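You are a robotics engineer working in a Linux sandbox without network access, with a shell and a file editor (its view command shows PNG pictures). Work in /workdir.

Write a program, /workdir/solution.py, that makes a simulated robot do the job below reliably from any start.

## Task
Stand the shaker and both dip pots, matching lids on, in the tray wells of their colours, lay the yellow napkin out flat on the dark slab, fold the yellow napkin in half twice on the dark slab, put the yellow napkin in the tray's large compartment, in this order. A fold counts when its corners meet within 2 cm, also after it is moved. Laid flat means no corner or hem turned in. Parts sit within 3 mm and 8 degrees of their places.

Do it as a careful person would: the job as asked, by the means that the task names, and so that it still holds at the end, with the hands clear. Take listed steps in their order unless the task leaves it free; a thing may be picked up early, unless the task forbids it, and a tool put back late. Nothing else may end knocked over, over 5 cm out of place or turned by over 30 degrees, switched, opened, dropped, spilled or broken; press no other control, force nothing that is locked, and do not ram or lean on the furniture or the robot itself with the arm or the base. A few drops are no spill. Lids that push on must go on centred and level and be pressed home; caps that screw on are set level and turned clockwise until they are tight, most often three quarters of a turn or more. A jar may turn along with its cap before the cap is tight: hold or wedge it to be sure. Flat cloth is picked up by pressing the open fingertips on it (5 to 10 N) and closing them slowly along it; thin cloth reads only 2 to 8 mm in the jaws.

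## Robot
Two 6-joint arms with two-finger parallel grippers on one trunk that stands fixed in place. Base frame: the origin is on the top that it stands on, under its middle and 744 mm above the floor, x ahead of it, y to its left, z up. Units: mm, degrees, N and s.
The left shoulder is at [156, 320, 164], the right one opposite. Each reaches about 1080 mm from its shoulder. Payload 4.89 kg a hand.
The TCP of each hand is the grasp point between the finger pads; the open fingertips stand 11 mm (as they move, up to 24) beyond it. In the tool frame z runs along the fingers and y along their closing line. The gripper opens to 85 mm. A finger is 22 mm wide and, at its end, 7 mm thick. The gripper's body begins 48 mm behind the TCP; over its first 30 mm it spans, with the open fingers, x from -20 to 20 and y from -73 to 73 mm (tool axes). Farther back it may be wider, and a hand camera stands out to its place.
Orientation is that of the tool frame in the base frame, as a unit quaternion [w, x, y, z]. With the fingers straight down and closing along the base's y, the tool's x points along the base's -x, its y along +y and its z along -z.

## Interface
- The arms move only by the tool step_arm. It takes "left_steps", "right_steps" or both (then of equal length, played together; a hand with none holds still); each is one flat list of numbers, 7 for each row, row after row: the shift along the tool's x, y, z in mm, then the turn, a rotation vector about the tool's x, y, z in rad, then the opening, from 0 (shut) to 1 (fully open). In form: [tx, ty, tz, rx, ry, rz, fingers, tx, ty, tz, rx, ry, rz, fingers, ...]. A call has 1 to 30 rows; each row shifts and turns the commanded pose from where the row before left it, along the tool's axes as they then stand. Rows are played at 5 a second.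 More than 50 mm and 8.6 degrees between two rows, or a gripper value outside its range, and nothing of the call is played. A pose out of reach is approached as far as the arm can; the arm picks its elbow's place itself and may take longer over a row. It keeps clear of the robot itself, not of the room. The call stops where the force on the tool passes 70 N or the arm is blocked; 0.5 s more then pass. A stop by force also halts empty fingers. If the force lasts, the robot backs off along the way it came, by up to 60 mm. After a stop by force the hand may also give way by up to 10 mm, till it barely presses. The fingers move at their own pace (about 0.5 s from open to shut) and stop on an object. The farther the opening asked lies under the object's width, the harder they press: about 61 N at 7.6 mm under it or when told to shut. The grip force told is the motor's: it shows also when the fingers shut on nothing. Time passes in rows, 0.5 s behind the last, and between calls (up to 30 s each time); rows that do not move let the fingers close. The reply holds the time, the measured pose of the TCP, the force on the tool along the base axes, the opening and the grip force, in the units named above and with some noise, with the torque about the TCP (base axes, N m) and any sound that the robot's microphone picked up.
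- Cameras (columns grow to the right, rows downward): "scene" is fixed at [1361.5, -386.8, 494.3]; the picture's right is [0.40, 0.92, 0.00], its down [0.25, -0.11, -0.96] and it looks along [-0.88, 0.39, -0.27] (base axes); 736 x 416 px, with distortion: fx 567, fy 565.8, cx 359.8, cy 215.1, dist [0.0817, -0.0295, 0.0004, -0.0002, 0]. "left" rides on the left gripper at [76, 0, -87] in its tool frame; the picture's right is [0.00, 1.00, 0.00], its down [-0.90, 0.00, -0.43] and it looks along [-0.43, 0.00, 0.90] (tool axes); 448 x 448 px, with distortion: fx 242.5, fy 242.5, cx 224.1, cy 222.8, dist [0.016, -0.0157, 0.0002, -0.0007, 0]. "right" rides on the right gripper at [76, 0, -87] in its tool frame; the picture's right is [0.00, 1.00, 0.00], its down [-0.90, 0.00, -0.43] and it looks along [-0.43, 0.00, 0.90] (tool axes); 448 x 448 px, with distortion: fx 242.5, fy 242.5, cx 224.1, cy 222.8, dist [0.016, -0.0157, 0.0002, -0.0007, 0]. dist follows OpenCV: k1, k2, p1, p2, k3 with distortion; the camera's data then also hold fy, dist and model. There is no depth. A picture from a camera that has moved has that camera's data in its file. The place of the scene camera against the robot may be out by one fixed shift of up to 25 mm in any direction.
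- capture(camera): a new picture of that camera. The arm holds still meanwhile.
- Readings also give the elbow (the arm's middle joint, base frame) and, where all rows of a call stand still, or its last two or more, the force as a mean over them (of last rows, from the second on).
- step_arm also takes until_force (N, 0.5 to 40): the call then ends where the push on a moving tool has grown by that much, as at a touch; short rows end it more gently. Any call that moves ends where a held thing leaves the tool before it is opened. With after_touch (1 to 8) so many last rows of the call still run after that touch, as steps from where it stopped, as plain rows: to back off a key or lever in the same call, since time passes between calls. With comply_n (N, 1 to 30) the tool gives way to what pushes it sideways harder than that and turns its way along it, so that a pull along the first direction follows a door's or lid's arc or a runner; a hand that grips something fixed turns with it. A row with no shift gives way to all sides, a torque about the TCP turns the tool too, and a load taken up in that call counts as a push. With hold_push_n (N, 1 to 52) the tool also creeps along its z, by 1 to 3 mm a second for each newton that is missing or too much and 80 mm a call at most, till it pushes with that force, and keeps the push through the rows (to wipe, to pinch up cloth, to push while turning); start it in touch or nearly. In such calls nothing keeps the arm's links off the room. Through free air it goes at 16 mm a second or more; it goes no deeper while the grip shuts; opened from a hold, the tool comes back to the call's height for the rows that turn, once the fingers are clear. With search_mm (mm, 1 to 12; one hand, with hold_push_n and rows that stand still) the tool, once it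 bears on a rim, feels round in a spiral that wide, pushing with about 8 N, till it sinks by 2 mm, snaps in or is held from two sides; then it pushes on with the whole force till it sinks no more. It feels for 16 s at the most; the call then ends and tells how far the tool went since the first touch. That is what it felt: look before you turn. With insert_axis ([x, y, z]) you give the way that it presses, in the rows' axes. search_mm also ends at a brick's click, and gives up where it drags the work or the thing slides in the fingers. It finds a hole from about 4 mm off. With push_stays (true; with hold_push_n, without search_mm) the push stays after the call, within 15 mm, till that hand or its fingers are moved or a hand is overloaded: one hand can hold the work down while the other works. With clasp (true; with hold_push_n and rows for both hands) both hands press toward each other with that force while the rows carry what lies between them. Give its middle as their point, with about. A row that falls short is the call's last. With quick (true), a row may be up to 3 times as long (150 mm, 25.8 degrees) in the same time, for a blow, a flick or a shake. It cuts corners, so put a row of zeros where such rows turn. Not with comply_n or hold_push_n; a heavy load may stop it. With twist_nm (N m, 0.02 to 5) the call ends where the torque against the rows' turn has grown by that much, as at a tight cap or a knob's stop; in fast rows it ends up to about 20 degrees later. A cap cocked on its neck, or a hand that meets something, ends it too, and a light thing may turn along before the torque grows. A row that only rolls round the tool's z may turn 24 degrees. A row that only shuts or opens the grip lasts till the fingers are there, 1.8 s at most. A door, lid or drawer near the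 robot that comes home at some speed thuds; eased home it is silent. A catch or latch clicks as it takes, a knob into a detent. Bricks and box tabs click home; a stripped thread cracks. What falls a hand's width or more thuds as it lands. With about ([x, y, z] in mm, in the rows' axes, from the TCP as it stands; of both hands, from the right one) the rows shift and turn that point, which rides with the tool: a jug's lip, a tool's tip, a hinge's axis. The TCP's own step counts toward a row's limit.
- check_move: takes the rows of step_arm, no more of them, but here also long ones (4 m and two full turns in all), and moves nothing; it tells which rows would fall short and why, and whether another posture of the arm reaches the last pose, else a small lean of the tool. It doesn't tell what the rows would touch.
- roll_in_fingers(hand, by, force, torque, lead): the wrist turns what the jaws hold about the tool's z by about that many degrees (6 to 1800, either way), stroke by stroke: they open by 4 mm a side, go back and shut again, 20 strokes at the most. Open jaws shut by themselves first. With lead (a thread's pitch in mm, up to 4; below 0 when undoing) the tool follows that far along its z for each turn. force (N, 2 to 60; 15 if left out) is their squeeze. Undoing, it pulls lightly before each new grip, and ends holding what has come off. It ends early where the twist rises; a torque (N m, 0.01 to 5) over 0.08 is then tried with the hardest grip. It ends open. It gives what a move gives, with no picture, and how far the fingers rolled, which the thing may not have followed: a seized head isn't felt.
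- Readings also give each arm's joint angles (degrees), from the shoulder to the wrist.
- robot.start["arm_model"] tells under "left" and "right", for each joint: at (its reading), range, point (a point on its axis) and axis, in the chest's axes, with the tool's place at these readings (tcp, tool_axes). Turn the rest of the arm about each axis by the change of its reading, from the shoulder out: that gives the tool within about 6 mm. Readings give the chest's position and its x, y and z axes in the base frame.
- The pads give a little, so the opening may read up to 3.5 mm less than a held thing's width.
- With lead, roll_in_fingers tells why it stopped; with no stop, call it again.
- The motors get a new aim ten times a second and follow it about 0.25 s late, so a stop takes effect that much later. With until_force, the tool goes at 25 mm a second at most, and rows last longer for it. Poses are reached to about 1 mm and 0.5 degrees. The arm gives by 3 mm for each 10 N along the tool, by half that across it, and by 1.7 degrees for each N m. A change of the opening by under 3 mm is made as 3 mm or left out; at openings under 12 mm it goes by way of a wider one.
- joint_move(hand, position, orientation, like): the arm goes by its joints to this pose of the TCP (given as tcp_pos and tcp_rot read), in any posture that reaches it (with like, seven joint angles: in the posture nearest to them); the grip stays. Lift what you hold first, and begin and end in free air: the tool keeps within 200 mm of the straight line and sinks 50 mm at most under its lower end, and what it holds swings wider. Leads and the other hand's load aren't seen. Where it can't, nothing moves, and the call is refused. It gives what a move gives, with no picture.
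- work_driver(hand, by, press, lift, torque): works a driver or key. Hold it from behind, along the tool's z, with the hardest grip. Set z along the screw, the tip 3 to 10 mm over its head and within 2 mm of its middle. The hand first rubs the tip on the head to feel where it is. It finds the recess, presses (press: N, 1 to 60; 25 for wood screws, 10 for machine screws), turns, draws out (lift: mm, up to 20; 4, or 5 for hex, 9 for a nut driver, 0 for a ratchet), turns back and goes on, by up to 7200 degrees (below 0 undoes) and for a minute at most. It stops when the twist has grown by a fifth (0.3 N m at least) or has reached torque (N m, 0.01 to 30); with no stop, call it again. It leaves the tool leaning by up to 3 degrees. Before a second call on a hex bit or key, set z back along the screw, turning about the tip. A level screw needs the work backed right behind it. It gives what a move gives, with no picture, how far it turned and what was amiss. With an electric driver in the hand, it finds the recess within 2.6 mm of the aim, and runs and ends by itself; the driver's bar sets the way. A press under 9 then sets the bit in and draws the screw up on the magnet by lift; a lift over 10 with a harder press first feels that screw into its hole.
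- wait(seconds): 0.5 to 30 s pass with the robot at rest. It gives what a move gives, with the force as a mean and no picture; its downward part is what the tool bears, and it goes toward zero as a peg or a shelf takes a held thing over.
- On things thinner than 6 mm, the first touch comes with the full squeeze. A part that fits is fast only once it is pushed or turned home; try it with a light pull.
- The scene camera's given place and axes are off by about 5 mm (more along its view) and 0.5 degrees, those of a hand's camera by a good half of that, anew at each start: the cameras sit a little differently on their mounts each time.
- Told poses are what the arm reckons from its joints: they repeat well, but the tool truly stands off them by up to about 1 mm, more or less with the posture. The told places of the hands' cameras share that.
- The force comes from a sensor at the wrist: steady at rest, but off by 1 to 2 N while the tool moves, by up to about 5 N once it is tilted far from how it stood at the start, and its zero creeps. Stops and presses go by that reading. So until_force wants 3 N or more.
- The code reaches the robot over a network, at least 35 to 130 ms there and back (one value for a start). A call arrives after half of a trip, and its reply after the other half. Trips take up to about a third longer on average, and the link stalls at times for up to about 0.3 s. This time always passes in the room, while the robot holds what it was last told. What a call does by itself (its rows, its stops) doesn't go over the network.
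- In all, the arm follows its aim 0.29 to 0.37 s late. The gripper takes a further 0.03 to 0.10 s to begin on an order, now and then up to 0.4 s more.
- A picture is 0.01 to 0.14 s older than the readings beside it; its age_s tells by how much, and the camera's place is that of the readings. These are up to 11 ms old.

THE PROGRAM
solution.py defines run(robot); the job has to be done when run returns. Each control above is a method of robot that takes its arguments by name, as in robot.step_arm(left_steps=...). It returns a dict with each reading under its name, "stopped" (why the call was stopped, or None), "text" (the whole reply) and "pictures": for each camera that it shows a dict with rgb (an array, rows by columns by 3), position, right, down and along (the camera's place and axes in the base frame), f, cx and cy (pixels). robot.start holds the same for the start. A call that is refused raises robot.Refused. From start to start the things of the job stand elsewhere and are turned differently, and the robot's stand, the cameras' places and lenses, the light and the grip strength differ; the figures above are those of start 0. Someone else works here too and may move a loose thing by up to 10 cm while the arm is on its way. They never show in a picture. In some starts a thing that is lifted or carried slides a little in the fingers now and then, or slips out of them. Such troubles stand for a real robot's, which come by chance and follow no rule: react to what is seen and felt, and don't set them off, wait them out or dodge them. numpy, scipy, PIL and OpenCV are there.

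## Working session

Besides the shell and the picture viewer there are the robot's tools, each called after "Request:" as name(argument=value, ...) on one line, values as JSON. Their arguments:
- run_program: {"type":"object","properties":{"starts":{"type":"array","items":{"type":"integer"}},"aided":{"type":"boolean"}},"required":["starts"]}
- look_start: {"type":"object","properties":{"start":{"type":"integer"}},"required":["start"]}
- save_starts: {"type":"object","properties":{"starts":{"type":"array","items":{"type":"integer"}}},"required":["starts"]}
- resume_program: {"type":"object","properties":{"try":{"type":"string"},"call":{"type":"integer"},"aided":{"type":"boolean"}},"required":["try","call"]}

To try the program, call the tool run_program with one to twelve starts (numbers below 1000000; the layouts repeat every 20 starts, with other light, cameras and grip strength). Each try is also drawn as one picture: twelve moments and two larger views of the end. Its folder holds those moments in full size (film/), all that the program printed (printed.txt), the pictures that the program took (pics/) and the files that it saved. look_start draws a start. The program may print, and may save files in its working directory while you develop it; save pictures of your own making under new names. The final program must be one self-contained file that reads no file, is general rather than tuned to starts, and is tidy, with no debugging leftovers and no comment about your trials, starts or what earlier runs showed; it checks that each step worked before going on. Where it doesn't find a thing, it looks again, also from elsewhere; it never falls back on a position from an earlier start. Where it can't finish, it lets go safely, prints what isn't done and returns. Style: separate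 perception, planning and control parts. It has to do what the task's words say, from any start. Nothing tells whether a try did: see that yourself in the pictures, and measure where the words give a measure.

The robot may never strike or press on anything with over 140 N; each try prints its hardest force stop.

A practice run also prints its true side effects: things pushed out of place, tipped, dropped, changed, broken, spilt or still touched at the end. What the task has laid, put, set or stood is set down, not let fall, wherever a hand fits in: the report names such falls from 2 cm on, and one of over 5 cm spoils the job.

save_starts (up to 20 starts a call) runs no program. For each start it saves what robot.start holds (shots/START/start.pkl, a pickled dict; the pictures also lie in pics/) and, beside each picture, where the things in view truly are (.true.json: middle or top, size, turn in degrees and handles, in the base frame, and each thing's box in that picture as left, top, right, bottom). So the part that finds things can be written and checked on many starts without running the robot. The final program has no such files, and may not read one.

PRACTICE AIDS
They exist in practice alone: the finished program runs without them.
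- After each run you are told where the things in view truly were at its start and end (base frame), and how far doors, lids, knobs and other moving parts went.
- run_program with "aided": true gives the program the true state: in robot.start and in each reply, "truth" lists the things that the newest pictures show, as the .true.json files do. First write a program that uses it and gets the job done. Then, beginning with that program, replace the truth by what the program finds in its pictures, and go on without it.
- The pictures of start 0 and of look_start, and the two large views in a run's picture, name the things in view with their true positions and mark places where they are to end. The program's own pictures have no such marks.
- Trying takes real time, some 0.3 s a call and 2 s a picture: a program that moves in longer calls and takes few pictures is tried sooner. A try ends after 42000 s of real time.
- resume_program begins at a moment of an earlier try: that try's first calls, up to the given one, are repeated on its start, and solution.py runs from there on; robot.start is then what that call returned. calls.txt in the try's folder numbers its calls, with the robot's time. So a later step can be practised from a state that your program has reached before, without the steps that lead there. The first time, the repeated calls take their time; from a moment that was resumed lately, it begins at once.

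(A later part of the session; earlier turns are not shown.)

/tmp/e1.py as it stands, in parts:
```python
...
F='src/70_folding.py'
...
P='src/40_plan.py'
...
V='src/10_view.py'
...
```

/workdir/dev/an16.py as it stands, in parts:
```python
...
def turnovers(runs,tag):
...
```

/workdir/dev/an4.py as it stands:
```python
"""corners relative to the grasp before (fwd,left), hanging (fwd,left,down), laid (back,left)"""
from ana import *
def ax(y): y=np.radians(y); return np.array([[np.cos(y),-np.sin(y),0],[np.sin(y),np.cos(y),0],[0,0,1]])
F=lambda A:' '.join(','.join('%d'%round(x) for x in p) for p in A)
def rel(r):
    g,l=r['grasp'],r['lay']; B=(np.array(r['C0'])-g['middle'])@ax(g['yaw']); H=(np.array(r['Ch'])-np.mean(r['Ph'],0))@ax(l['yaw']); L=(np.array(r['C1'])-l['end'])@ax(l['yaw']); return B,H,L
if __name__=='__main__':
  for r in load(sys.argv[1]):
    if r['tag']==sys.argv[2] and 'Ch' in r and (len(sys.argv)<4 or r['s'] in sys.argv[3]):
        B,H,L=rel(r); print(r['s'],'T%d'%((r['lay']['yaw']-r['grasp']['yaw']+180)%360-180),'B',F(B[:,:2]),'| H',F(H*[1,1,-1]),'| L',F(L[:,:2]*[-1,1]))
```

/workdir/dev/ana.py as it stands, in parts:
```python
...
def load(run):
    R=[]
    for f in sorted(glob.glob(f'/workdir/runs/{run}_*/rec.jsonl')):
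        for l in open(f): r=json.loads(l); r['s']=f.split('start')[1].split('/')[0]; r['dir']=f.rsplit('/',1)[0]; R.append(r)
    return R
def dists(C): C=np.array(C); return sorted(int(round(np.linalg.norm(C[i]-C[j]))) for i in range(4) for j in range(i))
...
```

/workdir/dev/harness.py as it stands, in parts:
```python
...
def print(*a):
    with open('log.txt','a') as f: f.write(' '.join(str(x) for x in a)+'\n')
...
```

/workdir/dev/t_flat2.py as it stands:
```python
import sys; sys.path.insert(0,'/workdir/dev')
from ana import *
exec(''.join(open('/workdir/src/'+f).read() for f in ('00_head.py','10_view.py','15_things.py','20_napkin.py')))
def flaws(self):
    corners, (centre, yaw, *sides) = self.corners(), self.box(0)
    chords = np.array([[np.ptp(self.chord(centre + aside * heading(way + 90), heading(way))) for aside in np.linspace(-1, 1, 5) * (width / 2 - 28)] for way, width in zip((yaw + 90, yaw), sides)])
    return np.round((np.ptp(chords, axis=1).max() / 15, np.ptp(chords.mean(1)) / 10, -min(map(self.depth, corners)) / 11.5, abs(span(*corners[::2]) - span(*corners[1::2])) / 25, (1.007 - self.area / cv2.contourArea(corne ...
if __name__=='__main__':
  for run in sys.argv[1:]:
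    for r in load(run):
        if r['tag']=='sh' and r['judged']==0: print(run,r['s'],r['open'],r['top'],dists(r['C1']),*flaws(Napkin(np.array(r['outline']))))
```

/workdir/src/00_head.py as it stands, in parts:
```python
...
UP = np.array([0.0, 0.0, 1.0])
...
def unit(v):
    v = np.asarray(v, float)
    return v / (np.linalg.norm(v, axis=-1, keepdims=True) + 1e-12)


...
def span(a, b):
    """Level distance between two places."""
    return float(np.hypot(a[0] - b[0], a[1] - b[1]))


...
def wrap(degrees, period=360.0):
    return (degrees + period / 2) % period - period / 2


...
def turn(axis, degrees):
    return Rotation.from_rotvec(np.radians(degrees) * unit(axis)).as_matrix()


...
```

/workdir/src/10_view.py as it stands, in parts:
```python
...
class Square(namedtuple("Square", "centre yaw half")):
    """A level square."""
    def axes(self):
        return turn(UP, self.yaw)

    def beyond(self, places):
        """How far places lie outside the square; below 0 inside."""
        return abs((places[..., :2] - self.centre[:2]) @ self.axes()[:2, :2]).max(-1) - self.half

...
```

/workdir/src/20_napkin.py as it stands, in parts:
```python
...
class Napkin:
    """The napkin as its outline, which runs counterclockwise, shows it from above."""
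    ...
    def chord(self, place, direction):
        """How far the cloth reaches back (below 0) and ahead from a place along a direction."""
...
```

View /tmp/m.png

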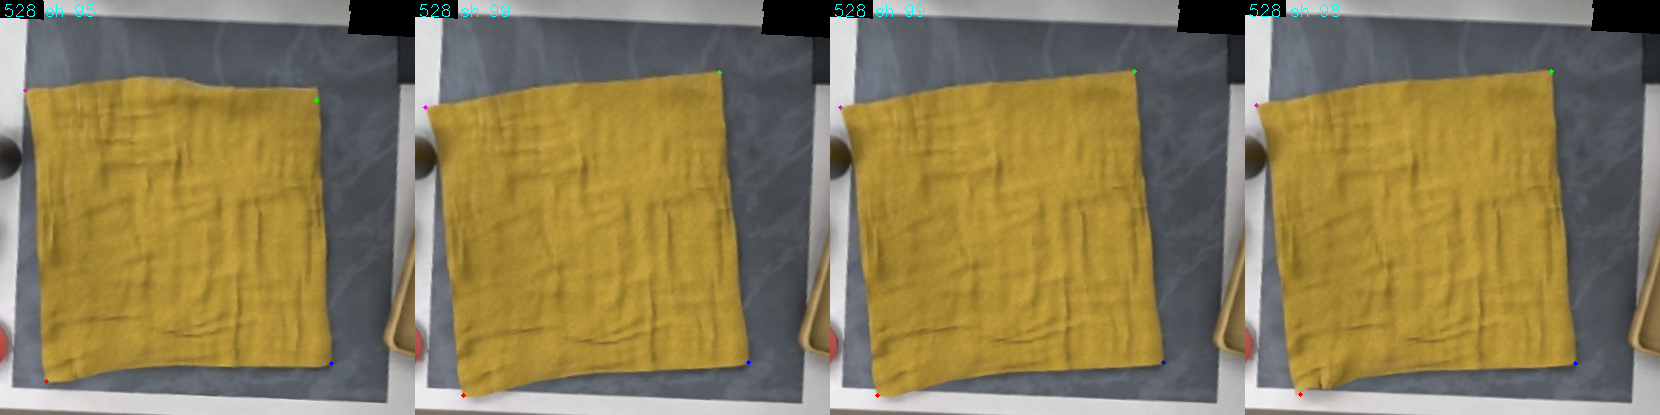

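```bash
cd /workdir && cat > dev/t_flat3.py <<'E'
from t_flat2 import *
def flaws2(self):
    corners=self.corners()
    chords = np.array([[np.ptp(self.chord((a + b) / 2, unit(b - a))) for a, b in np.linspace(quad[[0, 3]], quad[[1, 2]], 11)[1::2]] for quad in (corners, np.roll(corners, 1, axis=0))])
    return np.round((np.ptp(chords, axis=1).max() / 15, np.ptp(chords.mean(1)) / 10, -min(map(self.depth, corners)) / 11.5, abs(span(*corners[::2]) - span(*corners[1::2])) / 25, (1.007 - self.area / cv2.contourArea(corners.astype(np.float32))) / 0.01),2)
if __name__=='__main__':
  for run in sys.argv[1:]:
    R=load(run)
    for i,r in enumerate(R):
        if r['tag']=='sh' and r.get('held'):
            n=Napkin(np.array(r['outline'])); sl=Square(np.array(r['slab'][0]),*r['slab'][1:]); lay=r['lay']
            off=(n.centre-lay['centre'][:2])@turn(UP,lay['yaw'])[:2,:2]
            later=[(x['tag'],dists(x['C1'])[1 if x['tag']=='f1' else -1]) for x in R[i+1:i+8] if x['s']==r['s'] and x['tag'] in('f1','f2','in')] if r['judged'] else ''
            print(run,r['s'],'L%d'%(int(r['s'])%20),'J%d'%r['judged'],r['open'],dists(r['C1'])[0],'top%d'%r['top'],'way %d'%wrap(lay['yaw']-sl.yaw),r['leans'],((np.array(lay['centre'])-sl.centre)@sl.axes()).round()[:2],'off',off.round(),'bey %d'%sl.beyond(n.outline).max(),max(flaws(n)[0]),flaws2(n).max(),flaws2(n).argmax(),*[x[1] for x in later])
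E
cd dev; python3 t_flat3.py 036 037 039
```

```text
037 1920 L0 J1 0.97 320 top3 way 90 [0, 15] [12. 40.] off [ 0. -2.] bey -5 0.49 0.48 0 19 12 11
037 1948 L8 J1 0.97 319 top9 way 5 [0, 30] [ 24. -28.] off [-1. -1.] bey -3 0.47 0.35 0 7 12 11
037 1974 L14 J1 0.96 314 top13 way -85 [0, 30] [24.  0.] off [-7. -5.] bey -15 0.47 0.44 2 10 8 13
037 1996 L16 J1 0.99 315 top6 way -5 [0, 30] [ 24. -28.] off [-10.  -4.] bey -11 0.6 0.51 0 13 16 9
037 2003 L3 J1 0.97 318 top9 way 0 [0, 30] [ 36. -40.] off [-1.  1.] bey -5 0.52 0.52 2 9 20
037 2039 L19 J1 0.95 313 top12 way 90 [0, 30] [ 36. -28.] off [-8. -6.] bey 2 0.88 0.88 2 4 11 13
037 2047 L7 J1 0.98 318 top5 way 90 [0, 15] [36. -0.] off [-0.  2.] bey -12 0.67 0.53 0 10 8 15
037 2062 L2 J0 0.95 295 top16 way 85 [0, 30] [ 24. -28.] off [-1. -3.] bey -5 1.39 1.23 0
037 2062 L2 J0 0.98 304 top12 way -90 [0, 15] [12. -0.] off [-2. -1.] bey -33 1.09 1.09 2
037 2062 L2 J0 0.94 295 top6 way 85 [0, 30] [ 24. -28.] off [2. 4.] bey -14 1.02 1.09 1
037 2062 L2 J1 0.99 310 top15 way 85 [0, 30] [ 12. -28.] off [ -5. -15.] bey -3 1.1 1.1 2 28 14 16
037 2085 L5 J1 0.97 319 top8 way -85 [0, 0] [12.  0.] off [2. 1.] bey -22 0.65 0.65 3 12 11 36
037 2112 L12 J1 0.98 317 top6 way -90 [0, 15] [ 36. -40.] off [-6. -5.] bey -5 0.63 0.63 3 9 9 7
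037 2135 L15 J1 0.94 308 top19 way 85 [0, 15] [24.  0.] off [6. 1.] bey -18 0.69 0.69 2 13 15 22
037 2158 L18 J1 0.97 315 top6 way -85 [0, 15] [12. -0.] off [-2.  1.] bey -23 0.69 0.69 3 10 18 20
039 2400 L0 J1 0.96 317 top11 way 90 [0, 15] [12. 40.] off [ 2. -3.] bey -1 0.44 0.44 3 17 20
039 2421 L1 J1 0.97 315 top13 way 0 [0, 30] [12. -0.] off [-1.  5.] bey -33 0.88 0.88 4 10 13
039 2442 L2 J1 0.95 310 top12 way 85 [0, 30] [24.  0.] off [-1. -3.] bey -15 0.39 0.38 0 10 15
039 2463 L3 J1 0.96 316 top12 way 0 [0, 30] [ 36. -28.] off [-1. -1.] bey -11 0.41 0.39 0 11 9
039 2486 L6 J1 0.97 315 top7 way -90 [0, 30] [12. -0.] off [-10.  -3.] bey -33 0.6 0.54 0 9 15
039 2507 L7 J1 0.98 317 top6 way 95 [0, 15] [24.  0.] off [0. 0.] bey -9 0.51 0.51 2 4 9
039 2528 L8 J0 0.95 292 top16 way 5 [0, 30] [ 24. -28.] off [-1. -2.] bey -4 1.12 1.13 0
039 2528 L8 J0 0.99 318 top6 way 5 [0, 30] [ 24. -28.] off [ 3. -7.] bey 24 7.93 0.64 2
039 2528 L8 J0 0.99 319 top5 way 5 [0, 30] [ 24. -28.] off [ 2. -8.] bey 24 6.79 0.62 2
039 2528 L8 J0 0.98 308 top11 way 5 [0, 30] [ 24. -28.] off [ 0. -7.] bey 25 21.63 0.72 2
039 2549 L9 J0 0.94 312 top9 way -90 [0, 15] [12.  0.] off [2. 5.] bey -33 1.12 1.12 2
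039 2549 L9 J1 0.94 313 top10 way -90 [0, 15] [12.  0.] off [ 5. -5.] bey -42 0.67 0.67 2 8 16
039 2574 L14 J1 0.97 311 top10 way -85 [0, 30] [24. -0.] off [-9. -3.] bey -12 0.63 0.63 3 12 19
039 2595 L15 J1 0.97 314 top6 way -85 [0, 15] [12. -0.] off [-8. -5.] bey -26 0.84 0.84 3 8 19
039 2616 L16 J1 0.96 316 top10 way -5 [0, 30] [ 12. -28.] off [ 1. -2.] bey -12 0.46 0.53 0 11 9
039 2637 L17 J0 0.95 289 top16 way 90 [-20, -10] [36. -0.] off [ 7. -1.] bey -14 1.4 1.14 0
039 2637 L17 J1 0.97 310 top8 way 90 [0, 0] [24.  0.] off [-6.  2.] bey -25 0.73 0.64 0 11 7
```

```bash
cd /workdir/dev && cat an16.py an17.py; python3 an17.py f2 036 037 039
```

```text
"""turnover: measured tips against truth, and what happened to each corner. frame: x inward from the grasp, y toward the open side (f2)"""
from an4 import *
from data import *
globals().update({k:v for k,v in src().items() if k[0]!='_'})
def nap(r): O=np.array(r['outline']); return Napkin(np.stack([O,(O+np.roll(O,-1,0))/2],1).reshape(-1,2))
def turnovers(runs,tag):
  for run in runs:
    R=load(run)
    for p,r in zip(R,R[1:]):
        if r['tag']==tag and r.get('kind')=='Turnover' and 'Cd' in r and dists(r['C1'])[1 if tag=='f1' else -1]<26:
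            g=r['grasp']; y=r['lay']['yaw']; yaw=g['yaw']+((y-g['yaw']+180)%360-180)/2; A=ax(yaw); B,S,Dn,L=[((np.array(r[k])-g['middle'])@A) for k in('C0','Cr','Cd','C1')]; n=nap(p)
            axis,T=n.ends(yaw); T=(T.reshape(4,2)@turn(UP,axis)[:2,:2].T-g['middle'][:2])@A[:2,:2]; e=(np.array(r['lay']['end'])-g['middle'])@A; O=(n.outline-g['middle'][:2])@A[:2,:2]; tw=yaw-g['yaw']
            if tag=='f2' and B[:,1].mean()<0:
                for X in(B,S,Dn,L,T,O): X[:,1]*=-1
                e[1]*=-1; T=T[[1,0,3,2]]; tw=-tw
            o=np.argsort(B[:,0]); m,f=[x[np.argsort(B[x,1])] for x in (o[:2],o[2:])]; o=[*m,*f]
            yield dict(s=r['s'],B=B[o],S=S[o],D=Dn[o],L=L[o],T=T,e=e,O=O,lean=r['leans'][1],tw=tw,half=g['half'],r=r)
if __name__=='__main__':
  for d in turnovers(sys.argv[2:],sys.argv[1]):
    B,L=d['B'],d['L']; print(d['s'],d['lean'],'tw%.1f'%d['tw'],'h%d'%d['half'],'T',F(d['T']),'| B',F(B),'| e',F([d['e'][:2]]),'| mv',F((L-B*[-1,1,1]-d['e'])[:2,:2]),'fx',F((L-B)[2:,:2]),'| err',F([(L[:2]-L[2:]).mean(0)[:2]]))
from an16 import *
for d in turnovers(sys.argv[2:],sys.argv[1]):
    B,S,Dn,L=d['B'],d['S'],d['D'],d['L']; r=d['r']; g=r['grasp']
    print(d['s'],'lean',g['lean'],r['leans'],[tuple(h[1:]) for h in r['holds'].values()],'hang%.0f'%g['hang'],'| S-B',F((S-B)[2:,:2]),'D-S',F((Dn-S)[2:,:2]),'L-D',F((L-Dn)[2:,:2]),'| mvS',F((S-B)[:2,:2]),'w',[round(p[2],1) for p in r['pinches'][0]],'err',F([(L[:2]-L[2:]).mean(0)[:2]]),'max',round(dists(r['C1'])[-1]))
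1920 lean -55 [-20, -10] [(-90, -15), (90, -15)] hang137 | S-B 0,0 0,0 D-S -1,1 -1,2 L-D 0,0 0,0 | mvS 13,-2 8,-1 w [2.1, 2.3] err -9,-3 max 12
1948 lean -55 [0, 40] [(-90, -15), (90, -15)] hang136 | S-B 0,0 0,0 D-S 1,0 2,0 L-D 1,0 0,0 | mvS 7,-1 8,0 w [1.9, 1.9] err 0,0 max 12
1974 lean -55 [0, 10] [(-90, -15), (-90, 30)] hang135 | S-B 0,0 0,0 D-S 4,0 4,1 L-D 0,0 0,1 | mvS 7,0 7,-1 w [2.0, 2.4] err -3,1 max 8
1996 lean -55 [0, 10] [(-90, 0), (-90, 30)] hang137 | S-B 0,0 0,0 D-S -3,2 -2,1 L-D 0,0 1,0 | mvS 4,-5 4,-5 w [1.9, 1.9] err 9,-4 max 16
2003 lean -30 [0, 40] [(-90, 0), (90, -30)] hang136 | S-B -7,-16 -6,-16 D-S 0,0 0,1 L-D 2,5 1,4 | mvS 19,0 15,-3 w [2.6, 2.0] err 5,18 max 20
2039 lean -55 [0, 25] [(90, 30), (90, 0)] hang134 | S-B 0,0 0,0 D-S -1,1 3,1 L-D 0,1 0,0 | mvS 6,-3 8,-3 w [1.9, 1.9] err -2,-3 max 11
2047 lean -55 [0, 40] [(-90, -15), (90, -15)] hang137 | S-B 0,0 0,0 D-S 3,0 1,0 L-D -1,0 0,0 | mvS 6,-2 0,-1 w [2.0, 2.0] err -5,2 max 8
2062 lean -55 [0, 10] [(-90, -15), (90, -15)] hang138 | S-B 0,0 0,0 D-S 0,1 1,1 L-D 1,0 0,0 | mvS -7,1 8,-5 w [1.9, 1.9] err 6,-4 max 14
2085 lean -55 [0, 10] [(-90, -15), (90, -15)] hang134 | S-B 0,0 0,0 D-S 4,0 3,-1 L-D 0,0 0,-1 | mvS 7,-1 5,-3 w [2.0, 2.0] err -6,-2 max 11
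2112 lean -55 [0, 40] [(-90, -15), (90, -15)] hang136 | S-B 0,0 0,0 D-S 1,1 0,2 L-D 0,0 0,1 | mvS 7,-1 6,-2 w [1.9, 1.9] err -3,2 max 9
2135 lean -40 [0, 40] [(-90, -30), (90, 0)] hang132 | S-B 0,0 0,0 D-S 7,-1 3,0 L-D 6,-1 5,1 | mvS 9,-1 6,-3 w [2.0, 2.0] err -3,5 max 15
2158 lean -30 [0, 25] [(-90, 0), (90, -30)] hang138 | S-B -8,-7 -8,-7 D-S -1,-2 0,0 L-D 0,0 -1,0 | mvS 11,-3 16,-6 w [8.8, 2.0] err 11,9 max 18
2400 lean -55 [0, 10] [(-90, 0)] hang136 | S-B 0,0 0,0 D-S 7,0 4,0 L-D 1,-1 1,1 | mvS 4,0 3,1 w [2.1] err -10,6 max 20
2421 lean -55 [0, 40] [(90, -15)] hang136 | S-B 0,0 0,0 D-S 0,0 0,1 L-D 4,0 2,0 | mvS 1,0 -2,-2 w [2.0] err -4,1 max 13
2442 lean -55 [0, 40] [(-90, -15)] hang131 | S-B 0,0 0,0 D-S 4,1 2,-1 L-D -1,0 0,0 | mvS 6,-2 4,-2 w [2.3] err -7,4 max 15
2463 lean -55 [0, 40] [(90, 15)] hang135 | S-B 0,0 0,0 D-S 1,0 2,0 L-D 1,1 3,0 | mvS 1,-1 0,1 w [2.0] err 2,6 max 9
2486 lean -55 [0, 40] [(90, 0)] hang137 | S-B -1,0 0,0 D-S 5,-2 5,-1 L-D 2,0 2,1 | mvS 13,-1 5,-2 w [2.2] err -6,3 max 15
2507 lean -55 [0, 40] [(90, 0)] hang136 | S-B 0,0 0,0 D-S 1,0 0,0 L-D 6,1 5,1 | mvS -2,-10 -11,-12 w [11.5] err -6,-1 max 9
2549 lean -55 [0, 40] [(90, 0)] hang135 | S-B 0,0 0,0 D-S 2,0 0,1 L-D 0,0 1,0 | mvS 5,1 4,0 w [2.2] err 0,-2 max 16
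2574 lean -55 [0, 40] [(90, 0)] hang133 | S-B 0,0 0,-1 D-S 1,0 3,0 L-D 4,1 3,2 | mvS 7,2 5,0 w [2.1] err -11,3 max 19
2595 lean -55 [0, 40] [(90, 0)] hang137 | S-B 0,0 0,0 D-S 0,0 0,0 L-D 1,1 1,1 | mvS -14,-5 -8,-8 w [2.0] err 13,-2 max 19
2616 lean -55 [0, 25] [(90, 0)] hang134 | S-B 0,0 0,0 D-S 1,0 1,0 L-D 0,0 2,0 | mvS 8,1 6,1 w [2.0] err 0,2 max 9
2637 lean -55 [0, 40] [(-90, -15)] hang137 | S-B 0,0 0,0 D-S 0,0 0,0 L-D 0,1 0,0 | mvS -6,-7 -2,-7 w [2.0] err -1,-3 max 7
```

```bash
cd /workdir/dev && cat > an18.py <<'E'
from an16 import *
X=[]
for d in turnovers(sys.argv[2:],sys.argv[1]):
    B,S,Dn,L,T,e=d['B'],d['S'],d['D'],d['L'],d['T'],d['e']; r=d['r']; g=r['grasp']
    if abs(g['lean'])<35: continue
    seen=abs(T[2:,0]-T[:2,0]).mean(); err=(L[:2]-L[2:]).mean(0)
    X.append([err[0],r['side']-seen,r['leans'][1],g['half']>0,np.sort(T[:,0])[:2].mean(),(L-B)[2:,0].mean()])
    print(d['s'],'%d'%r['side'],'seen%d'%seen,'near',F([np.sort(T[:,0])[:2]]),'true',F([B[:2,0]]),'z',F([B[:2,2]]),'far-true',F([np.sort(T[:,0])[2:]-B[2:,0].mean()]),'l',r['leans'][1],'h%d'%(g['half']>0),'L',F(L-L.mean(0)),'err%d'%err[0],dists(r['C1'])[-1 if sys.argv[1]=='f2' else 1])
X=np.array(X,float); print(X.mean(0).round(1),X.std(0).round(1),np.corrcoef(X.T)[0].round(2))
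E
python3 an18.py f2 034 035 036 037 039
```

```text
1441 323 seen320 near -25,-19 true -17,-20 z 1,-10 far-true -3,2 l 40 h1 L -5,-1,0 -3,5,1 6,-4,2 1,-1,-3 err-7 13
1488 322 seen320 near -25,-23 true -26,-22 z 4,-4 far-true -3,-1 l 40 h1 L 1,-1,0 -6,3,2 4,-2,-1 0,0,-1 err-4 12
1505 323 seen322 near -25,-22 true -18,-27 z 2,3 far-true -6,-2 l 25 h1 L -4,-4,1 2,4,1 4,-7,-1 -2,7,-2 err-2 16
1582 323 seen316 near -19,-14 true -22,-21 z -10,-13 far-true 1,7 l 10 h1 L 7,-6,0 4,1,4 -8,-1,-2 -2,6,-2 err10 15
1619 323 seen321 near -22,-18 true -18,-16 z -6,-3 far-true -10,2 l 40 h1 L -7,1,2 -5,3,1 8,-5,-1 5,1,-1 err-12 16
1629 323 seen321 near -25,-18 true -16,-19 z 0,-9 far-true -8,0 l 40 h1 L -6,1,0 -4,5,0 3,-3,-2 8,-3,0 err-10 15
1716 321 seen320 near -22,-20 true -17,-15 z 8,-2 far-true -6,0 l 10 h1 L 3,-1,0 -4,5,7 -3,-4,-4 4,0,-3 err-1 14
1727 322 seen314 near -20,-14 true -14,-17 z -14,0 far-true -8,0 l 40 h1 L -3,1,2 -4,1,0 5,-1,-2 2,0,-2 err-6 9
1763 322 seen323 near -24,-18 true -16,-17 z 1,-4 far-true -1,1 l 40 h1 L -3,-4,2 -6,4,2 5,0,0 4,0,-4 err-9 13
1824 323 seen318 near -20,-19 true -25,-26 z -8,-10 far-true 2,10 l 40 h1 L 6,-4,-1 3,-2,6 -1,1,-2 -8,5,-2 err9 17
1846 322 seen318 near -23,-19 true -21,-23 z -2,-9 far-true 0,0 l 40 h1 L 0,-5,0 -1,0,1 1,0,-3 0,5,1 err-1 10
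1870 322 seen320 near -23,-18 true -17,-19 z 3,-2 far-true 0,4 l 25 h1 L 0,0,2 -6,4,2 0,-4,0 6,0,-4 err-5 14
1893 322 seen321 near -20,-19 true -25,-22 z -7,6 far-true 2,2 l 25 h1 L 3,-4,3 3,-1,-1 -3,-1,-2 -4,7,-1 err6 14
1917 321 seen318 near -26,-23 true -28,-25 z -2,-6 far-true 1,8 l 40 h1 L 6,-8,0 -2,1,8 1,3,-4 -5,4,-3 err4 17
1920 323 seen320 near -26,-19 true -23,-13 z -7,11 far-true -1,-1 l -10 h1 L -4,-3,2 -5,0,1 4,-1,-1 5,4,-2 err-8 12
1948 323 seen322 near -26,-24 true -26,-23 z 5,-8 far-true -3,0 l 40 h1 L 3,-1,-2 -3,1,6 3,-2,-3 -3,3,-3 err0 12
1974 321 seen320 near -28,-21 true -22,-20 z 0,-6 far-true 0,1 l 10 h1 L 0,-2,1 -3,3,2 2,-2,-2 1,1,0 err-2 8
1996 324 seen318 near -22,-19 true -24,-25 z -6,-7 far-true 0,1 l 10 h1 L 6,-4,0 4,0,1 -1,0,-2 -8,4,0 err9 16
2039 319 seen317 near -25,-23 true -22,-20 z -2,-6 far-true -2,2 l 25 h1 L 4,-4,2 -6,1,4 0,2,-3 2,2,-2 err-2 11
2047 324 seen314 near -19,-17 true -15,-15 z -1,-15 far-true -6,0 l 40 h1 L -5,0,0 0,2,2 2,-4,-1 3,3,-2 err-4 8
2062 326 seen318 near -19,-19 true -5,-25 z 1,-9 far-true 3,3 l 10 h1 L 2,-6,1 4,2,2 1,-1,-2 -7,5,-1 err6 14
2085 323 seen317 near -29,-18 true -21,-20 z -6,-12 far-true -6,-1 l 10 h1 L -2,-6,1 -4,4,1 3,1,0 3,2,-3 err-6 11
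2112 322 seen319 near -26,-19 true -20,-19 z -4,-10 far-true -5,-1 l 40 h1 L -1,-1,1 -3,4,1 2,-4,-1 1,1,0 err-3 9
2135 317 seen314 near -27,-21 true -23,-19 z -5,2 far-true -1,-1 l 40 h1 L -4,4,3 1,1,2 2,-9,-1 1,4,-4 err-3 15
2400 322 seen318 near -25,-20 true -24,-16 z -7,-2 far-true -3,1 l 10 h0 L -3,0,2 -6,6,2 7,-9,-1 3,3,-4 err-9 20
2421 322 seen321 near -29,-20 true -22,-18 z -4,-8 far-true -1,2 l 40 h0 L 3,-4,2 -7,5,0 4,-1,1 0,0,-3 err-3 13
2442 317 seen314 near -29,-22 true -23,-20 z -6,-1 far-true -2,1 l 40 h0 L -7,3,2 0,0,2 1,-4,0 6,1,-4 err-6 15
2463 320 seen320 near -26,-24 true -28,-24 z -6,-4 far-true 0,3 l 40 h0 L 0,3,2 1,3,2 -1,-4,-3 0,-1,0 err1 9
2486 325 seen321 near -24,-20 true -20,-22 z -3,-8 far-true -2,0 l 40 h0 L 0,-2,1 -6,5,1 5,-4,-1 1,1,-1 err-6 15
2507 323 seen311 near -21,-14 true -19,-14 z -5,-16 far-true -6,0 l 40 h0 L -3,3,0 -2,-5,3 4,-1,-2 2,2,-2 err-5 9
2549 319 seen317 near -25,-23 true -28,-22 z -2,-4 far-true -2,1 l 40 h0 L 6,-6,0 -6,4,2 0,0,-1 0,3,-2 err0 16
2574 322 seen318 near -30,-20 true -23,-20 z -9,-11 far-true -6,-2 l 40 h0 L -2,-5,1 -9,7,2 7,-2,-3 5,0,1 err-11 19
2595 323 seen302 near -11,-7 true -19,-25 z -23,-15 far-true 1,3 l 40 h0 L 3,0,2 10,-2,-1 -9,0,0 -4,2,-1 err12 19
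2616 321 seen319 near -28,-23 true -28,-23 z -5,-3 far-true -1,0 l 25 h0 L 1,1,2 -1,1,2 1,-4,-4 -1,1,0 err0 9
2637 324 seen311 near -20,-11 true -20,-22 z -14,-2 far-true -4,-2 l 40 h0 L -2,0,4 0,-3,0 0,-1,-1 1,3,-2 err-1 7
[ -2.2   4.2  30.4   0.7 -21.5   3.1] [ 6.4  4.2 13.9  0.5  3.5  3. ] [ 1.    0.37 -0.14  0.06  0.4  -0.29]
```

```bash
cd /workdir/dev && cat > an19.py <<'E'
from an16 import *
import itertools
X=[];Y=[];S_=[]
for d in turnovers(sys.argv[2:],sys.argv[1]):
    B,S,Dn,L,T,e=d['B'],d['S'],d['D'],d['L'],d['T'],d['e']; r=d['r']; g=r['grasp']
    if abs(g['lean'])<35: continue
    err=(L[:2]-L[2:]).mean(0); o=np.argsort(T[:,0]); n,f=[x[np.argsort(T[x,1])] for x in (o[:2],o[2:])]
    X.append(dict(nc=T[n[0],0],no=T[n[1],0],fc=T[f[0],0],fo=T[f[1],0],side=r['side'],lean=r['leans'][1],two=g['half']>0,e=e[0],tf=B[2:,0].mean(),tn=B[:2,0].mean())); Y.append(e[0]-err[0]); S_.append(d['s'])
Y=np.array(Y); V={k:np.array([x[k] for x in X],float) for k in X[0]}
print('now',np.std(Y-V['e']).round(1),np.mean(Y-V['e']).round(1))
base=2*V['fo']; W={'fc':V['fc']-V['fo'],'no':V['no']-V['fo'],'nc':V['nc']-V['fo'],'side':V['side'],'lean':V['lean'],'two':V['two'],'tf':V['tf']-V['fo'],'tn':V['tn']-V['fo'],'fo':V['fo']}
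res=[]
for k in range(0,4):
  for c in itertools.combinations(W,k):
    A=np.c_[tuple([np.ones(len(Y))]+[W[x]-W[x].mean() for x in c])]; b=np.linalg.lstsq(A,Y-base,rcond=None)[0]; H=np.diag(A@np.linalg.pinv(A)); res.append((np.sqrt(np.mean(((Y-base-A@b)/(1-H))**2)).round(2),c,b.round(2)))
for x in sorted(res)[:4]: print(x)
for x in [x for x in sorted(res) if not {'tf','tn'}&set(x[1])][:8]+res[:1]: print(x)
print({k:(v.mean().round(1),v.std().round(1)) for k,v in W.items()})
E
python3 an19.py f2 034 035 036 037 039;  python3 an19.py f1 034 035 036 037 039
```

```text
now 6.4 2.2
(np.float64(3.61), ('side', 'tf', 'tn'), array([-319.39,   -0.93,    0.75,    0.39]))
(np.float64(3.63), ('side', 'tf'), array([-319.39,   -1.2 ,    0.87]))
(np.float64(3.69), ('nc', 'side', 'tf'), array([-3.1939e+02, -5.0000e-02, -1.2100e+00,  9.0000e-01]))
(np.float64(3.71), ('fc', 'side', 'tf'), array([-3.1939e+02, -8.0000e-02, -1.2300e+00,  8.7000e-01]))
(np.float64(3.78), ('side',), array([-319.39,   -1.3 ]))
(np.float64(3.8), ('fc', 'side', 'fo'), array([-319.39,   -0.35,   -0.79,   -0.48]))
(np.float64(3.84), ('fc', 'side'), array([-3.1939e+02, -8.0000e-02, -1.3200e+00]))
(np.float64(3.85), ('fc', 'fo'), array([-319.39,   -0.5 ,   -0.78]))
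(np.float64(3.85), ('fc', 'nc', 'fo'), array([-3.1939e+02, -4.5000e-01, -1.9000e-01, -8.9000e-01]))
(np.float64(3.86), ('side', 'fo'), array([-3.1939e+02, -1.0900e+00, -1.6000e-01]))
(np.float64(3.86), ('side', 'two'), array([-319.39,   -1.26,   -0.88]))
(np.float64(3.88), ('nc', 'side'), array([-3.1939e+02, -1.0000e-02, -1.3000e+00]))
(np.float64(4.4), (), array([-319.39]))
{'fc': (np.float64(-1.7), np.float64(4.3)), 'no': (np.float64(-317.7), np.float64(4.8)), 'nc': (np.float64(-320.6), np.float64(5.7)), 'side': (np.float64(322.5), np.float64(1.8)), 'lean': (np.float64(30.4), np.float64(13.9)), 'two': (np.float64(0.7), np.float64(0.5)), 'tf': (np.float64(-0.3), np.float64(1.4)), 'tn': (np.float64(-318.4), np.float64(3.5)), 'fo': (np.float64(297.7), np.float64(4.1))}
now 4.1 1.3
(np.float64(2.32), ('no', 'tf', 'tn'), array([-317.39,   -0.43,    1.77,    0.97]))
(np.float64(2.46), ('side', 'tf', 'tn'), array([-317.39,   -0.61,    1.52,    0.53]))
(np.float64(2.58), ('tf', 'tn', 'fo'), array([-317.39,    1.23,    0.45,   -0.51]))
(np.float64(2.64), ('nc', 'tf', 'tn'), array([-317.39,    0.36,    1.19,    0.46]))
(np.float64(3.28), ('fc', 'nc', 'side'), array([-317.39,    0.88,    0.77,   -0.69]))
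(np.float64(3.29), ('fc', 'nc', 'fo'), array([-317.39,    0.68,    0.53,   -0.73]))
(np.float64(3.3), ('fc', 'fo'), array([-317.39,    0.95,   -1.11]))
(np.float64(3.3), ('fc', 'two', 'fo'), array([-317.39,    0.95,    0.  ,   -1.11]))
(np.float64(3.35), ('fc', 'no', 'fo'), array([-3.1739e+02,  8.7000e-01,  7.0000e-02, -1.0800e+00]))
(np.float64(3.39), ('fc', 'side', 'fo'), array([-3.1739e+02,  1.0100e+00, -2.2000e-01, -1.0100e+00]))
(np.float64(3.4), ('nc', 'fo'), array([-317.39,    0.88,   -0.73]))
(np.float64(3.4), ('nc', 'two', 'fo'), array([-317.39,    0.88,    0.  ,   -0.73]))
(np.float64(6.19), (), array([-317.39]))
{'fc': (np.float64(1.8), np.float64(3.0)), 'no': (np.float64(-317.7), np.float64(5.3)), 'nc': (np.float64(-318.6), np.float64(3.8)), 'side': (np.float64(322.5), np.float64(1.6)), 'lean': (np.float64(24.4), np.float64(16.5)), 'two': (np.float64(1.0), np.float64(0.0)), 'tf': (np.float64(2.2), np.float64(2.5)), 'tn': (np.float64(-320.0), np.float64(3.6)), 'fo': (np.float64(299.0), np.float64(3.0))}
```

```bash
cd /workdir/dev && cat >> an19.py <<'E'
print('---')
for w in ((.5,.75,.85,1.) if sys.argv[1]=='f2' else (.5,)):
    far=w*V['fo']+(1-w)*V['fc']; seen=(V['fo']+V['fc']-V['no']-V['nc'])/2; mx=np.maximum(V['fo']-V['no'],V['fc']-V['nc'])
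    for nm,L in (('side',V['side']),('mix',(V['side']+seen)/2),('mix25',.75*V['side']+.25*seen),('mixmax',(V['side']+mx)/2)):
        d=Y-(2*far-L); print(w,nm,d.mean().round(1),d.std().round(1),abs(d-d.mean()).max().round())
E
python3 an19.py f2 034 035 036 037 039 | sed -n '/---/,$p';  python3 an19.py f1 034 035 036 037 039 | sed -n '/---/,$p'; python3 an18.py f1 036 037 039 | cut -d' ' -f1,12-
```

```text
---
0.5 side 4.9 5.8 11.0
0.5 mix 2.8 6.2 16.0
0.5 mix25 3.8 5.9 12.0
0.5 mixmax 4.1 6.3 15.0
0.75 side 4.0 4.3 10.0
0.75 mix 1.9 4.8 14.0
0.75 mix25 3.0 4.5 10.0
0.75 mixmax 3.3 4.9 14.0
0.85 side 3.7 3.9 9.0
0.85 mix 1.6 4.4 13.0
0.85 mix25 2.6 4.1 9.0
0.85 mixmax 2.9 4.6 13.0
1.0 side 3.1 3.6 9.0
1.0 mix 1.0 4.1 12.0
1.0 mix25 2.1 3.7 8.0
1.0 mixmax 2.4 4.3 12.0
---
0.5 side 3.4 3.9 10.0
0.5 mix 1.6 3.4 8.0
0.5 mix25 2.5 3.6 9.0
0.5 mixmax 2.8 3.5 8.0
1920 l -10 h1 L -3,-155,-2 2,151,10 2,-157,-4 -2,162,-4 err0 19
1948 l 25 h1 L 1,-161,4 1,158,-1 1,-160,-2 -3,164,-1 err2 7
1974 l 25 h1 L 2,-157,3 -4,157,6 7,-158,-3 -5,157,-4 err-1 10
1996 l 10 h1 L 4,-156,6 -4,160,-1 -1,-166,-2 1,162,-2 err0 13
2003 l 40 h1 L 2,-159,5 -1,160,-1 0,-164,-2 -2,163,-1 err1 9
2039 l 40 h1 L -2,-156,0 0,156,0 -3,-157,0 4,156,0 err-1 4
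2047 l 40 h1 L -5,-158,1 2,153,0 2,-158,-1 1,163,-1 err-2 10
2085 l 0 h1 L -5,-157,0 -3,157,5 7,-159,-1 0,158,-3 err-7 12
2112 l 25 h1 L 1,-157,0 0,158,6 3,-160,-2 -3,158,-4 err0 9
2135 l 40 h1 L -9,-154,4 3,152,1 3,-156,-2 3,158,-2 err-5 13
2158 l 40 h1 L 2,-157,-1 0,158,5 3,-160,-1 -5,160,-3 err1 10
2400 l -10 h1 L -6,-158,3 3,152,7 5,-156,-3 -2,162,-6 err-3 17
2421 l 25 h1 L -1,-159,1 -4,159,6 7,-156,-4 -3,156,-4 err-4 10
2442 l 10 h1 L -1,-154,3 -1,154,4 5,-158,-3 -2,158,-5 err-2 10
2463 l 40 h1 L 2,-159,6 -1,158,-1 -1,-161,-3 0,161,-1 err1 11
2486 l 0 h1 L 2,-158,-1 -2,157,5 5,-160,-1 -4,161,-2 err0 9
2507 l 40 h1 L -4,-159,0 2,156,0 -1,-158,0 3,160,0 err-2 4
2549 l 25 h1 L -2,-161,0 -3,159,2 4,-157,-2 1,159,0 err-5 8
2574 l 10 h1 L -5,-160,-2 0,158,7 6,-158,-1 -1,161,-3 err-5 12
2595 l 25 h1 L 2,-157,-1 0,158,4 3,-161,-2 -5,160,-2 err1 8
2616 l 10 h1 L 2,-157,6 1,157,-2 -2,-162,-4 -1,162,-2 err3 11
2637 l 40 h1 L -4,-160,1 4,157,4 1,-161,-2 -2,164,-2 err0 11
[ -19.2   1.9] [ 2.8  3.7 16.8  0.   3.5  1. ] [ 1.   -0.07  0.2    nan  0.06 -0.04]
numpy/lib/_function_base_impl.py:3065: RuntimeWarning: invalid value encountered in divide
  c /= stddev[:, None]
numpy/lib/_function_base_impl.py:3066: RuntimeWarning: invalid value encountered in divide
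  c /= stddev[None, :]
```

```bash
cd /workdir/dev && cp -r ../src old/src14 && python3 - <<'E'
from ed import *
import os; os.chdir('/workdir')
print(open('dev/ed.py').read())
E
cat > an20.py <<'E'
from an16 import *
for run in sys.argv[1:]:
    R=load(run)
    for p,r in zip(R,R[1:]):
        if r.get('kind')=='Stow' and 'Cd' in r and r['grasp']['lean']>0:
            g=r['grasp']; B=(np.array(r['C0'])-g['middle'])@ax(g['yaw']); D,L=[(np.array(r[k])-r['lay']['end'])@ax(r['lay']['yaw']) for k in('Cd','C1')]; P=np.array(p['C0'])@ax(p['grasp']['yaw'])
            sg=np.sign(B[:,1].mean()); o=np.argsort(P[:,2])
            f=lambda X:F(((X-X.mean(0))*[1,sg,1])[o])
            print(r['s'],r['leans'][1],'y%d'%abs(B[:,1].mean()),dists(P)[-1],f(P),'|',dists(B)[-1],f(B),'|',dists(D)[-1],'|',dists(L)[-1],f(L))
E
python3 an20.py 034 035 036 037
```

```text
def sub(f,a,b,n=1):
    f='/workdir/'+f; s=open(f).read(); assert a in s,(f,a); open(f,'w').write(s.replace(a,b,n))
def cut(f,a,b,new):
    f='/workdir/'+f; s=open(f).read(); i=s.index(a); j=s.index(b,i) if b else len(s); open(f,'w').write(s[:i]+new+s[j:])

1441 20 y78 13 -1,1,-3 -1,-5,0 5,-3,1 -4,6,2 | 14 -1,2,-2 -1,-5,0 6,-3,0 -4,7,2 | 12 | 188 -26,-24,-80 32,-13,80 -58,45,72 52,-8,-72
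1505 35 y80 16 8,-2,-2 -7,4,-1 4,2,1 -4,-4,1 | 17 5,-1,-9 -7,4,2 6,0,4 -3,-4,3 | 77 | 82 26,-51,1 -34,-4,-2 7,29,1 1,26,0
1532 35 y65 143 35,17,-10 -96,-40,0 31,9,5 30,13,5 | 138 30,19,-12 -91,-44,8 31,11,1 31,15,2 | 186 | 186 57,-13,-4 -128,-25,11 36,20,-4 35,18,-4
1547 20 y74 26 0,6,-4 2,4,-4 3,4,-3 -6,-14,11 | 29 -2,5,-3 -3,3,-11 4,2,-1 1,-10,14 | 98 | 102 9,28,-4 -23,-68,-4 9,25,-2 5,15,9
1582 20 y77 15 6,-3,-2 -2,-8,-2 -5,7,0 1,4,4 | 15 4,0,-8 -3,-7,-2 -4,6,2 3,1,8 | 101 | 105 22,-28,-1 13,30,-1 11,43,1 -46,-45,2
1629 35 y78 15 -3,3,-2 -2,8,0 0,-6,0 5,-5,0 | 16 -4,4,-6 -2,8,3 1,-6,2 6,-6,2 | 104 | 106 0,-74,-1 -4,32,1 1,20,0 3,22,1
1716 35 y79 27 -10,11,-1 -1,-1,0 7,-10,0 4,0,1 | 25 11,9,-1 -2,2,0 -7,-8,1 -1,-4,1 | 29 | 28 13,11,-2 -1,3,0 -9,-8,0 -3,-5,0
1716 35 y74 20 -8,-1,-3 -7,2,-2 5,3,-1 10,-5,5 | 22 0,-8,-3 -3,-8,-2 -4,4,0 7,11,4 | 20 | 20 3,-6,-3 -4,-7,-3 -3,4,-1 5,9,6
1727 35 y80 9 0,-2,-2 1,-5,-2 -1,4,0 -1,3,2 | 9 -2,0,-2 -4,-1,-2 4,1,0 2,1,2 | 7 | 6 -3,1,-1 1,0,-2 2,-1,0 1,1,2
1727 35 y79 14 -4,-6,-3 -1,-1,-2 4,5,-1 0,2,5 | 14 6,-4,-3 1,-1,-2 -5,4,-1 -3,0,5 | 15 | 15 8,0,-2 0,-3,-2 -6,4,-2 -3,-1,6
1727 20 y76 13 -7,-5,-1 -3,6,-1 4,-1,1 5,0,2 | 13 -5,6,-2 6,3,-2 -2,-4,0 0,-5,2 | 53 | 53 -12,13,-1 28,-22,-1 -9,4,1 -7,4,2
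1748 35 y73 30 -4,13,-1 -3,-4,0 -8,2,0 15,-10,2 | 29 13,3,-1 -4,3,0 2,8,0 -10,-15,2 | 35 | 35 22,-6,0 -10,7,0 -2,8,0 -11,-8,2
1748 35 y72 27 6,7,-1 4,-18,-1 3,8,0 -13,2,3 | 26 -6,5,-1 18,3,-1 -8,4,0 -3,-12,2 | 26 | 26 -6,3,-1 19,0,-1 -7,3,0 -5,-6,1
1763 35 y81 13 0,4,-4 0,5,0 -4,-3,2 3,-6,2 | 12 -4,0,-4 -5,0,1 2,-4,1 6,4,2 | 11 | 11 3,2,-2 -5,0,0 -2,-6,0 4,3,2
1763 35 y78 23 0,-6,-1 6,-3,0 -8,15,0 2,-6,2 | 23 -6,0,0 -4,-6,0 15,8,0 -6,-2,2 | 21 | 21 -5,2,-1 -4,-6,0 14,4,-1 -5,1,1
1846 35 y47 10 0,1,-3 -5,0,0 5,0,1 0,-1,1 | 10 -1,2,-4 -5,0,2 5,1,2 1,-3,2 | 25 | 12 5,-2,-3 -7,2,0 6,1,2 -4,-2,1
1870 35 y45 23 1,0,-4 8,-8,-4 -5,2,0 -5,6,7 | 18 -1,2,-3 6,-6,-6 -7,4,1 2,-1,9 | 18 | 21 -1,2,-3 10,-7,-3 -7,4,0 -2,0,8
1870 35 y53 20 3,4,-5 -7,4,-1 -2,2,2 6,-10,4 | 20 1,3,-8 -7,4,1 -2,1,4 8,-9,4 | 24 | 18 4,2,-4 -5,5,-2 -3,2,2 5,-9,4
1893 35 y44 11 -2,-1,-2 6,-3,-1 -2,4,-1 -2,1,3 | 13 -2,-1,-2 4,-3,-6 -1,4,2 -2,1,5 | 10 | 12 -1,-2,-2 7,-2,-1 -2,4,0 -4,-1,3
1893 35 y39 12 -3,1,-2 -3,5,-1 7,-3,0 -2,-2,2 | 12 -4,0,-3 -2,5,0 7,-3,-2 -2,-2,4 | 16 | 12 2,-3,-3 -1,5,-1 6,-2,2 -6,0,2
1917 35 y36 16 7,-1,-4 -8,5,-2 1,-3,2 0,-1,3 | 15 3,-1,-8 -7,5,1 1,-3,4 2,-1,4 | 15 | 15 7,-1,-5 -6,6,-1 -1,-2,2 0,-2,3
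1917 35 y50 14 4,-3,-4 1,-3,-4 -5,4,0 0,2,8 | 15 2,-2,-6 -1,-2,-3 -4,4,0 2,0,9 | 14 | 16 7,-2,-4 1,-2,-3 -5,3,0 -3,1,8
1917 20 y45 16 7,-2,-4 1,-2,-3 -5,4,0 -3,1,8 | 18 6,-1,-6 1,-3,-3 -5,4,0 -3,0,9 | 11 | 19 8,-3,-4 5,-2,-4 -7,5,0 -6,0,8
1920 35 y52 12 4,5,-2 -2,4,-1 0,-5,1 -3,-4,2 | 15 0,4,-8 -1,4,0 1,-5,4 0,-4,5 | 17 | 11 4,3,-2 -1,5,-1 -1,-4,1 -2,-5,2
1920 35 y39 18 6,-8,-2 -1,-6,-1 -3,7,0 -2,7,4 | 18 5,-7,-6 -1,-5,0 -4,7,1 0,5,5 | 18 | 19 8,-7,-3 0,-4,-2 -5,7,0 -3,4,5
1920 35 y50 13 3,2,-2 -4,6,-1 -1,-4,1 3,-4,2 | 12 2,2,-6 -4,6,1 -1,-4,2 3,-4,3 | 14 | 11 2,4,-2 -2,6,-1 -2,-5,1 2,-4,2
1948 35 y52 12 3,-3,-2 -2,3,-2 -1,3,-2 1,-3,6 | 13 2,-4,-3 -2,3,-4 -1,3,0 2,-3,7 | 11 | 11 4,-3,-2 1,2,-2 -4,4,-2 -1,-3,5
1948 35 y41 12 1,-2,-5 5,-4,1 -3,5,2 -3,0,2 | 13 0,-2,-4 5,-4,0 -3,5,2 -2,0,2 | 12 | 17 5,-2,-6 2,-3,1 1,5,2 -9,1,3
1948 35 y51 13 -6,-1,-3 5,-3,-2 -1,6,-1 3,-1,6 | 12 -6,-1,-2 4,-4,-3 -1,5,-1 3,-1,6 | 17 | 14 -1,-3,-3 6,-3,-2 -4,6,-1 -1,0,5
1974 35 y53 13 7,-2,-2 1,1,-2 -2,2,0 -5,-1,4 | 10 5,-2,-1 -1,1,0 -3,3,1 -1,-1,1 | 11 | 11 6,-2,-1 -1,1,-1 -3,3,-1 -2,-1,3
1974 35 y57 16 5,-8,-3 -3,5,-1 -4,3,1 1,0,2 | 16 5,-8,-4 -3,6,0 -4,3,2 2,-1,2 | 17 | 19 10,-8,-3 -2,5,0 -7,3,0 -1,-1,2
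1974 35 y49 19 9,-8,-3 -2,5,0 -7,3,0 -1,-1,2 | 19 8,-7,-5 -2,6,1 -7,2,1 0,-1,2 | 16 | 23 12,-10,-2 0,4,0 -6,3,0 -6,3,2
2039 35 y51 11 2,0,-3 2,2,-2 -4,4,2 1,-6,4 | 18 -3,0,-12 3,3,0 -2,4,6 3,-7,4 | 17 | 13 2,-1,-4 3,3,-3 -5,5,2 0,-7,4
2039 35 y43 18 -2,4,-4 3,-8,-4 3,2,-1 -4,3,8 | 19 -4,5,-2 0,-6,-8 2,4,0 3,-3,11 | 14 | 17 -4,6,-4 5,-8,-4 0,6,-1 -2,-4,9
2039 20 y50 15 3,-1,-3 2,4,-2 -5,6,1 0,-8,4 | 14 2,-2,-6 1,4,-2 -5,5,4 2,-7,4 | 21 | 13 3,-4,-3 3,4,-3 -5,5,1 -1,-5,5
2047 35 y49 15 -3,6,-3 6,-5,-1 1,-6,-1 -3,5,5 | 14 -4,6,0 4,-3,-4 0,-6,-2 -1,3,8 | 24 | 14 -3,6,-2 5,-4,-3 0,-5,-2 -2,2,7
2085 35 y51 11 2,3,-3 1,3,0 -7,-2,1 4,-4,1 | 13 0,3,-7 1,4,2 -6,-2,3 5,-5,2 | 46 | 36 7,-25,-5 0,11,-2 -6,9,0 -2,5,7
2085 35 y36 36 2,6,-4 0,10,-4 -6,7,-4 3,-23,12 | 36 1,6,-6 -1,9,-4 -6,6,-5 6,-21,14 | 34 | 28 4,3,-5 -1,8,-4 -4,4,-5 1,-15,12
2112 35 y53 9 -4,2,-1 1,1,0 -1,-1,1 4,-3,1 | 13 -4,3,-3 1,3,0 -2,-1,1 4,-6,1 | 21 | 7 1,1,-3 3,2,1 -4,0,1 -1,-4,2
2112 35 y44 6 -1,-3,-1 2,2,0 -2,-1,0 1,2,2 | 8 0,-3,-2 0,4,0 -2,-1,-1 2,0,2 | 12 | 11 2,-4,-2 -1,6,1 -2,-2,-1 0,0,2
2112 20 y51 12 5,-4,-4 3,5,1 -3,-2,2 -5,1,2 | 17 1,0,-12 5,4,4 -2,-3,4 -4,0,4 | 10 | 15 7,-3,-4 4,4,1 -5,-2,1 -7,1,1
2135 35 y51 22 1,2,-4 10,-8,-4 -7,4,-1 -4,2,8 | 21 0,2,-4 9,-6,-7 -8,4,1 -1,-1,9 | 24 | 24 1,3,-4 12,-7,-4 -9,4,-1 -4,0,9
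2135 35 y52 38 1,-23,-6 -9,14,-4 0,10,3 8,-1,6 | 37 0,-22,-4 -9,13,1 0,9,2 8,0,1 | 47 | 40 -1,-26,-8 -3,13,-8 -2,11,7 6,1,10
2135 20 y45 40 -3,13,-8 -1,-26,-8 -2,11,7 6,1,10 | 38 -3,12,-5 -2,-24,-11 -1,11,6 7,1,9 | 26 | 18 -3,5,-3 4,0,-8 -3,2,4 1,-8,8
```

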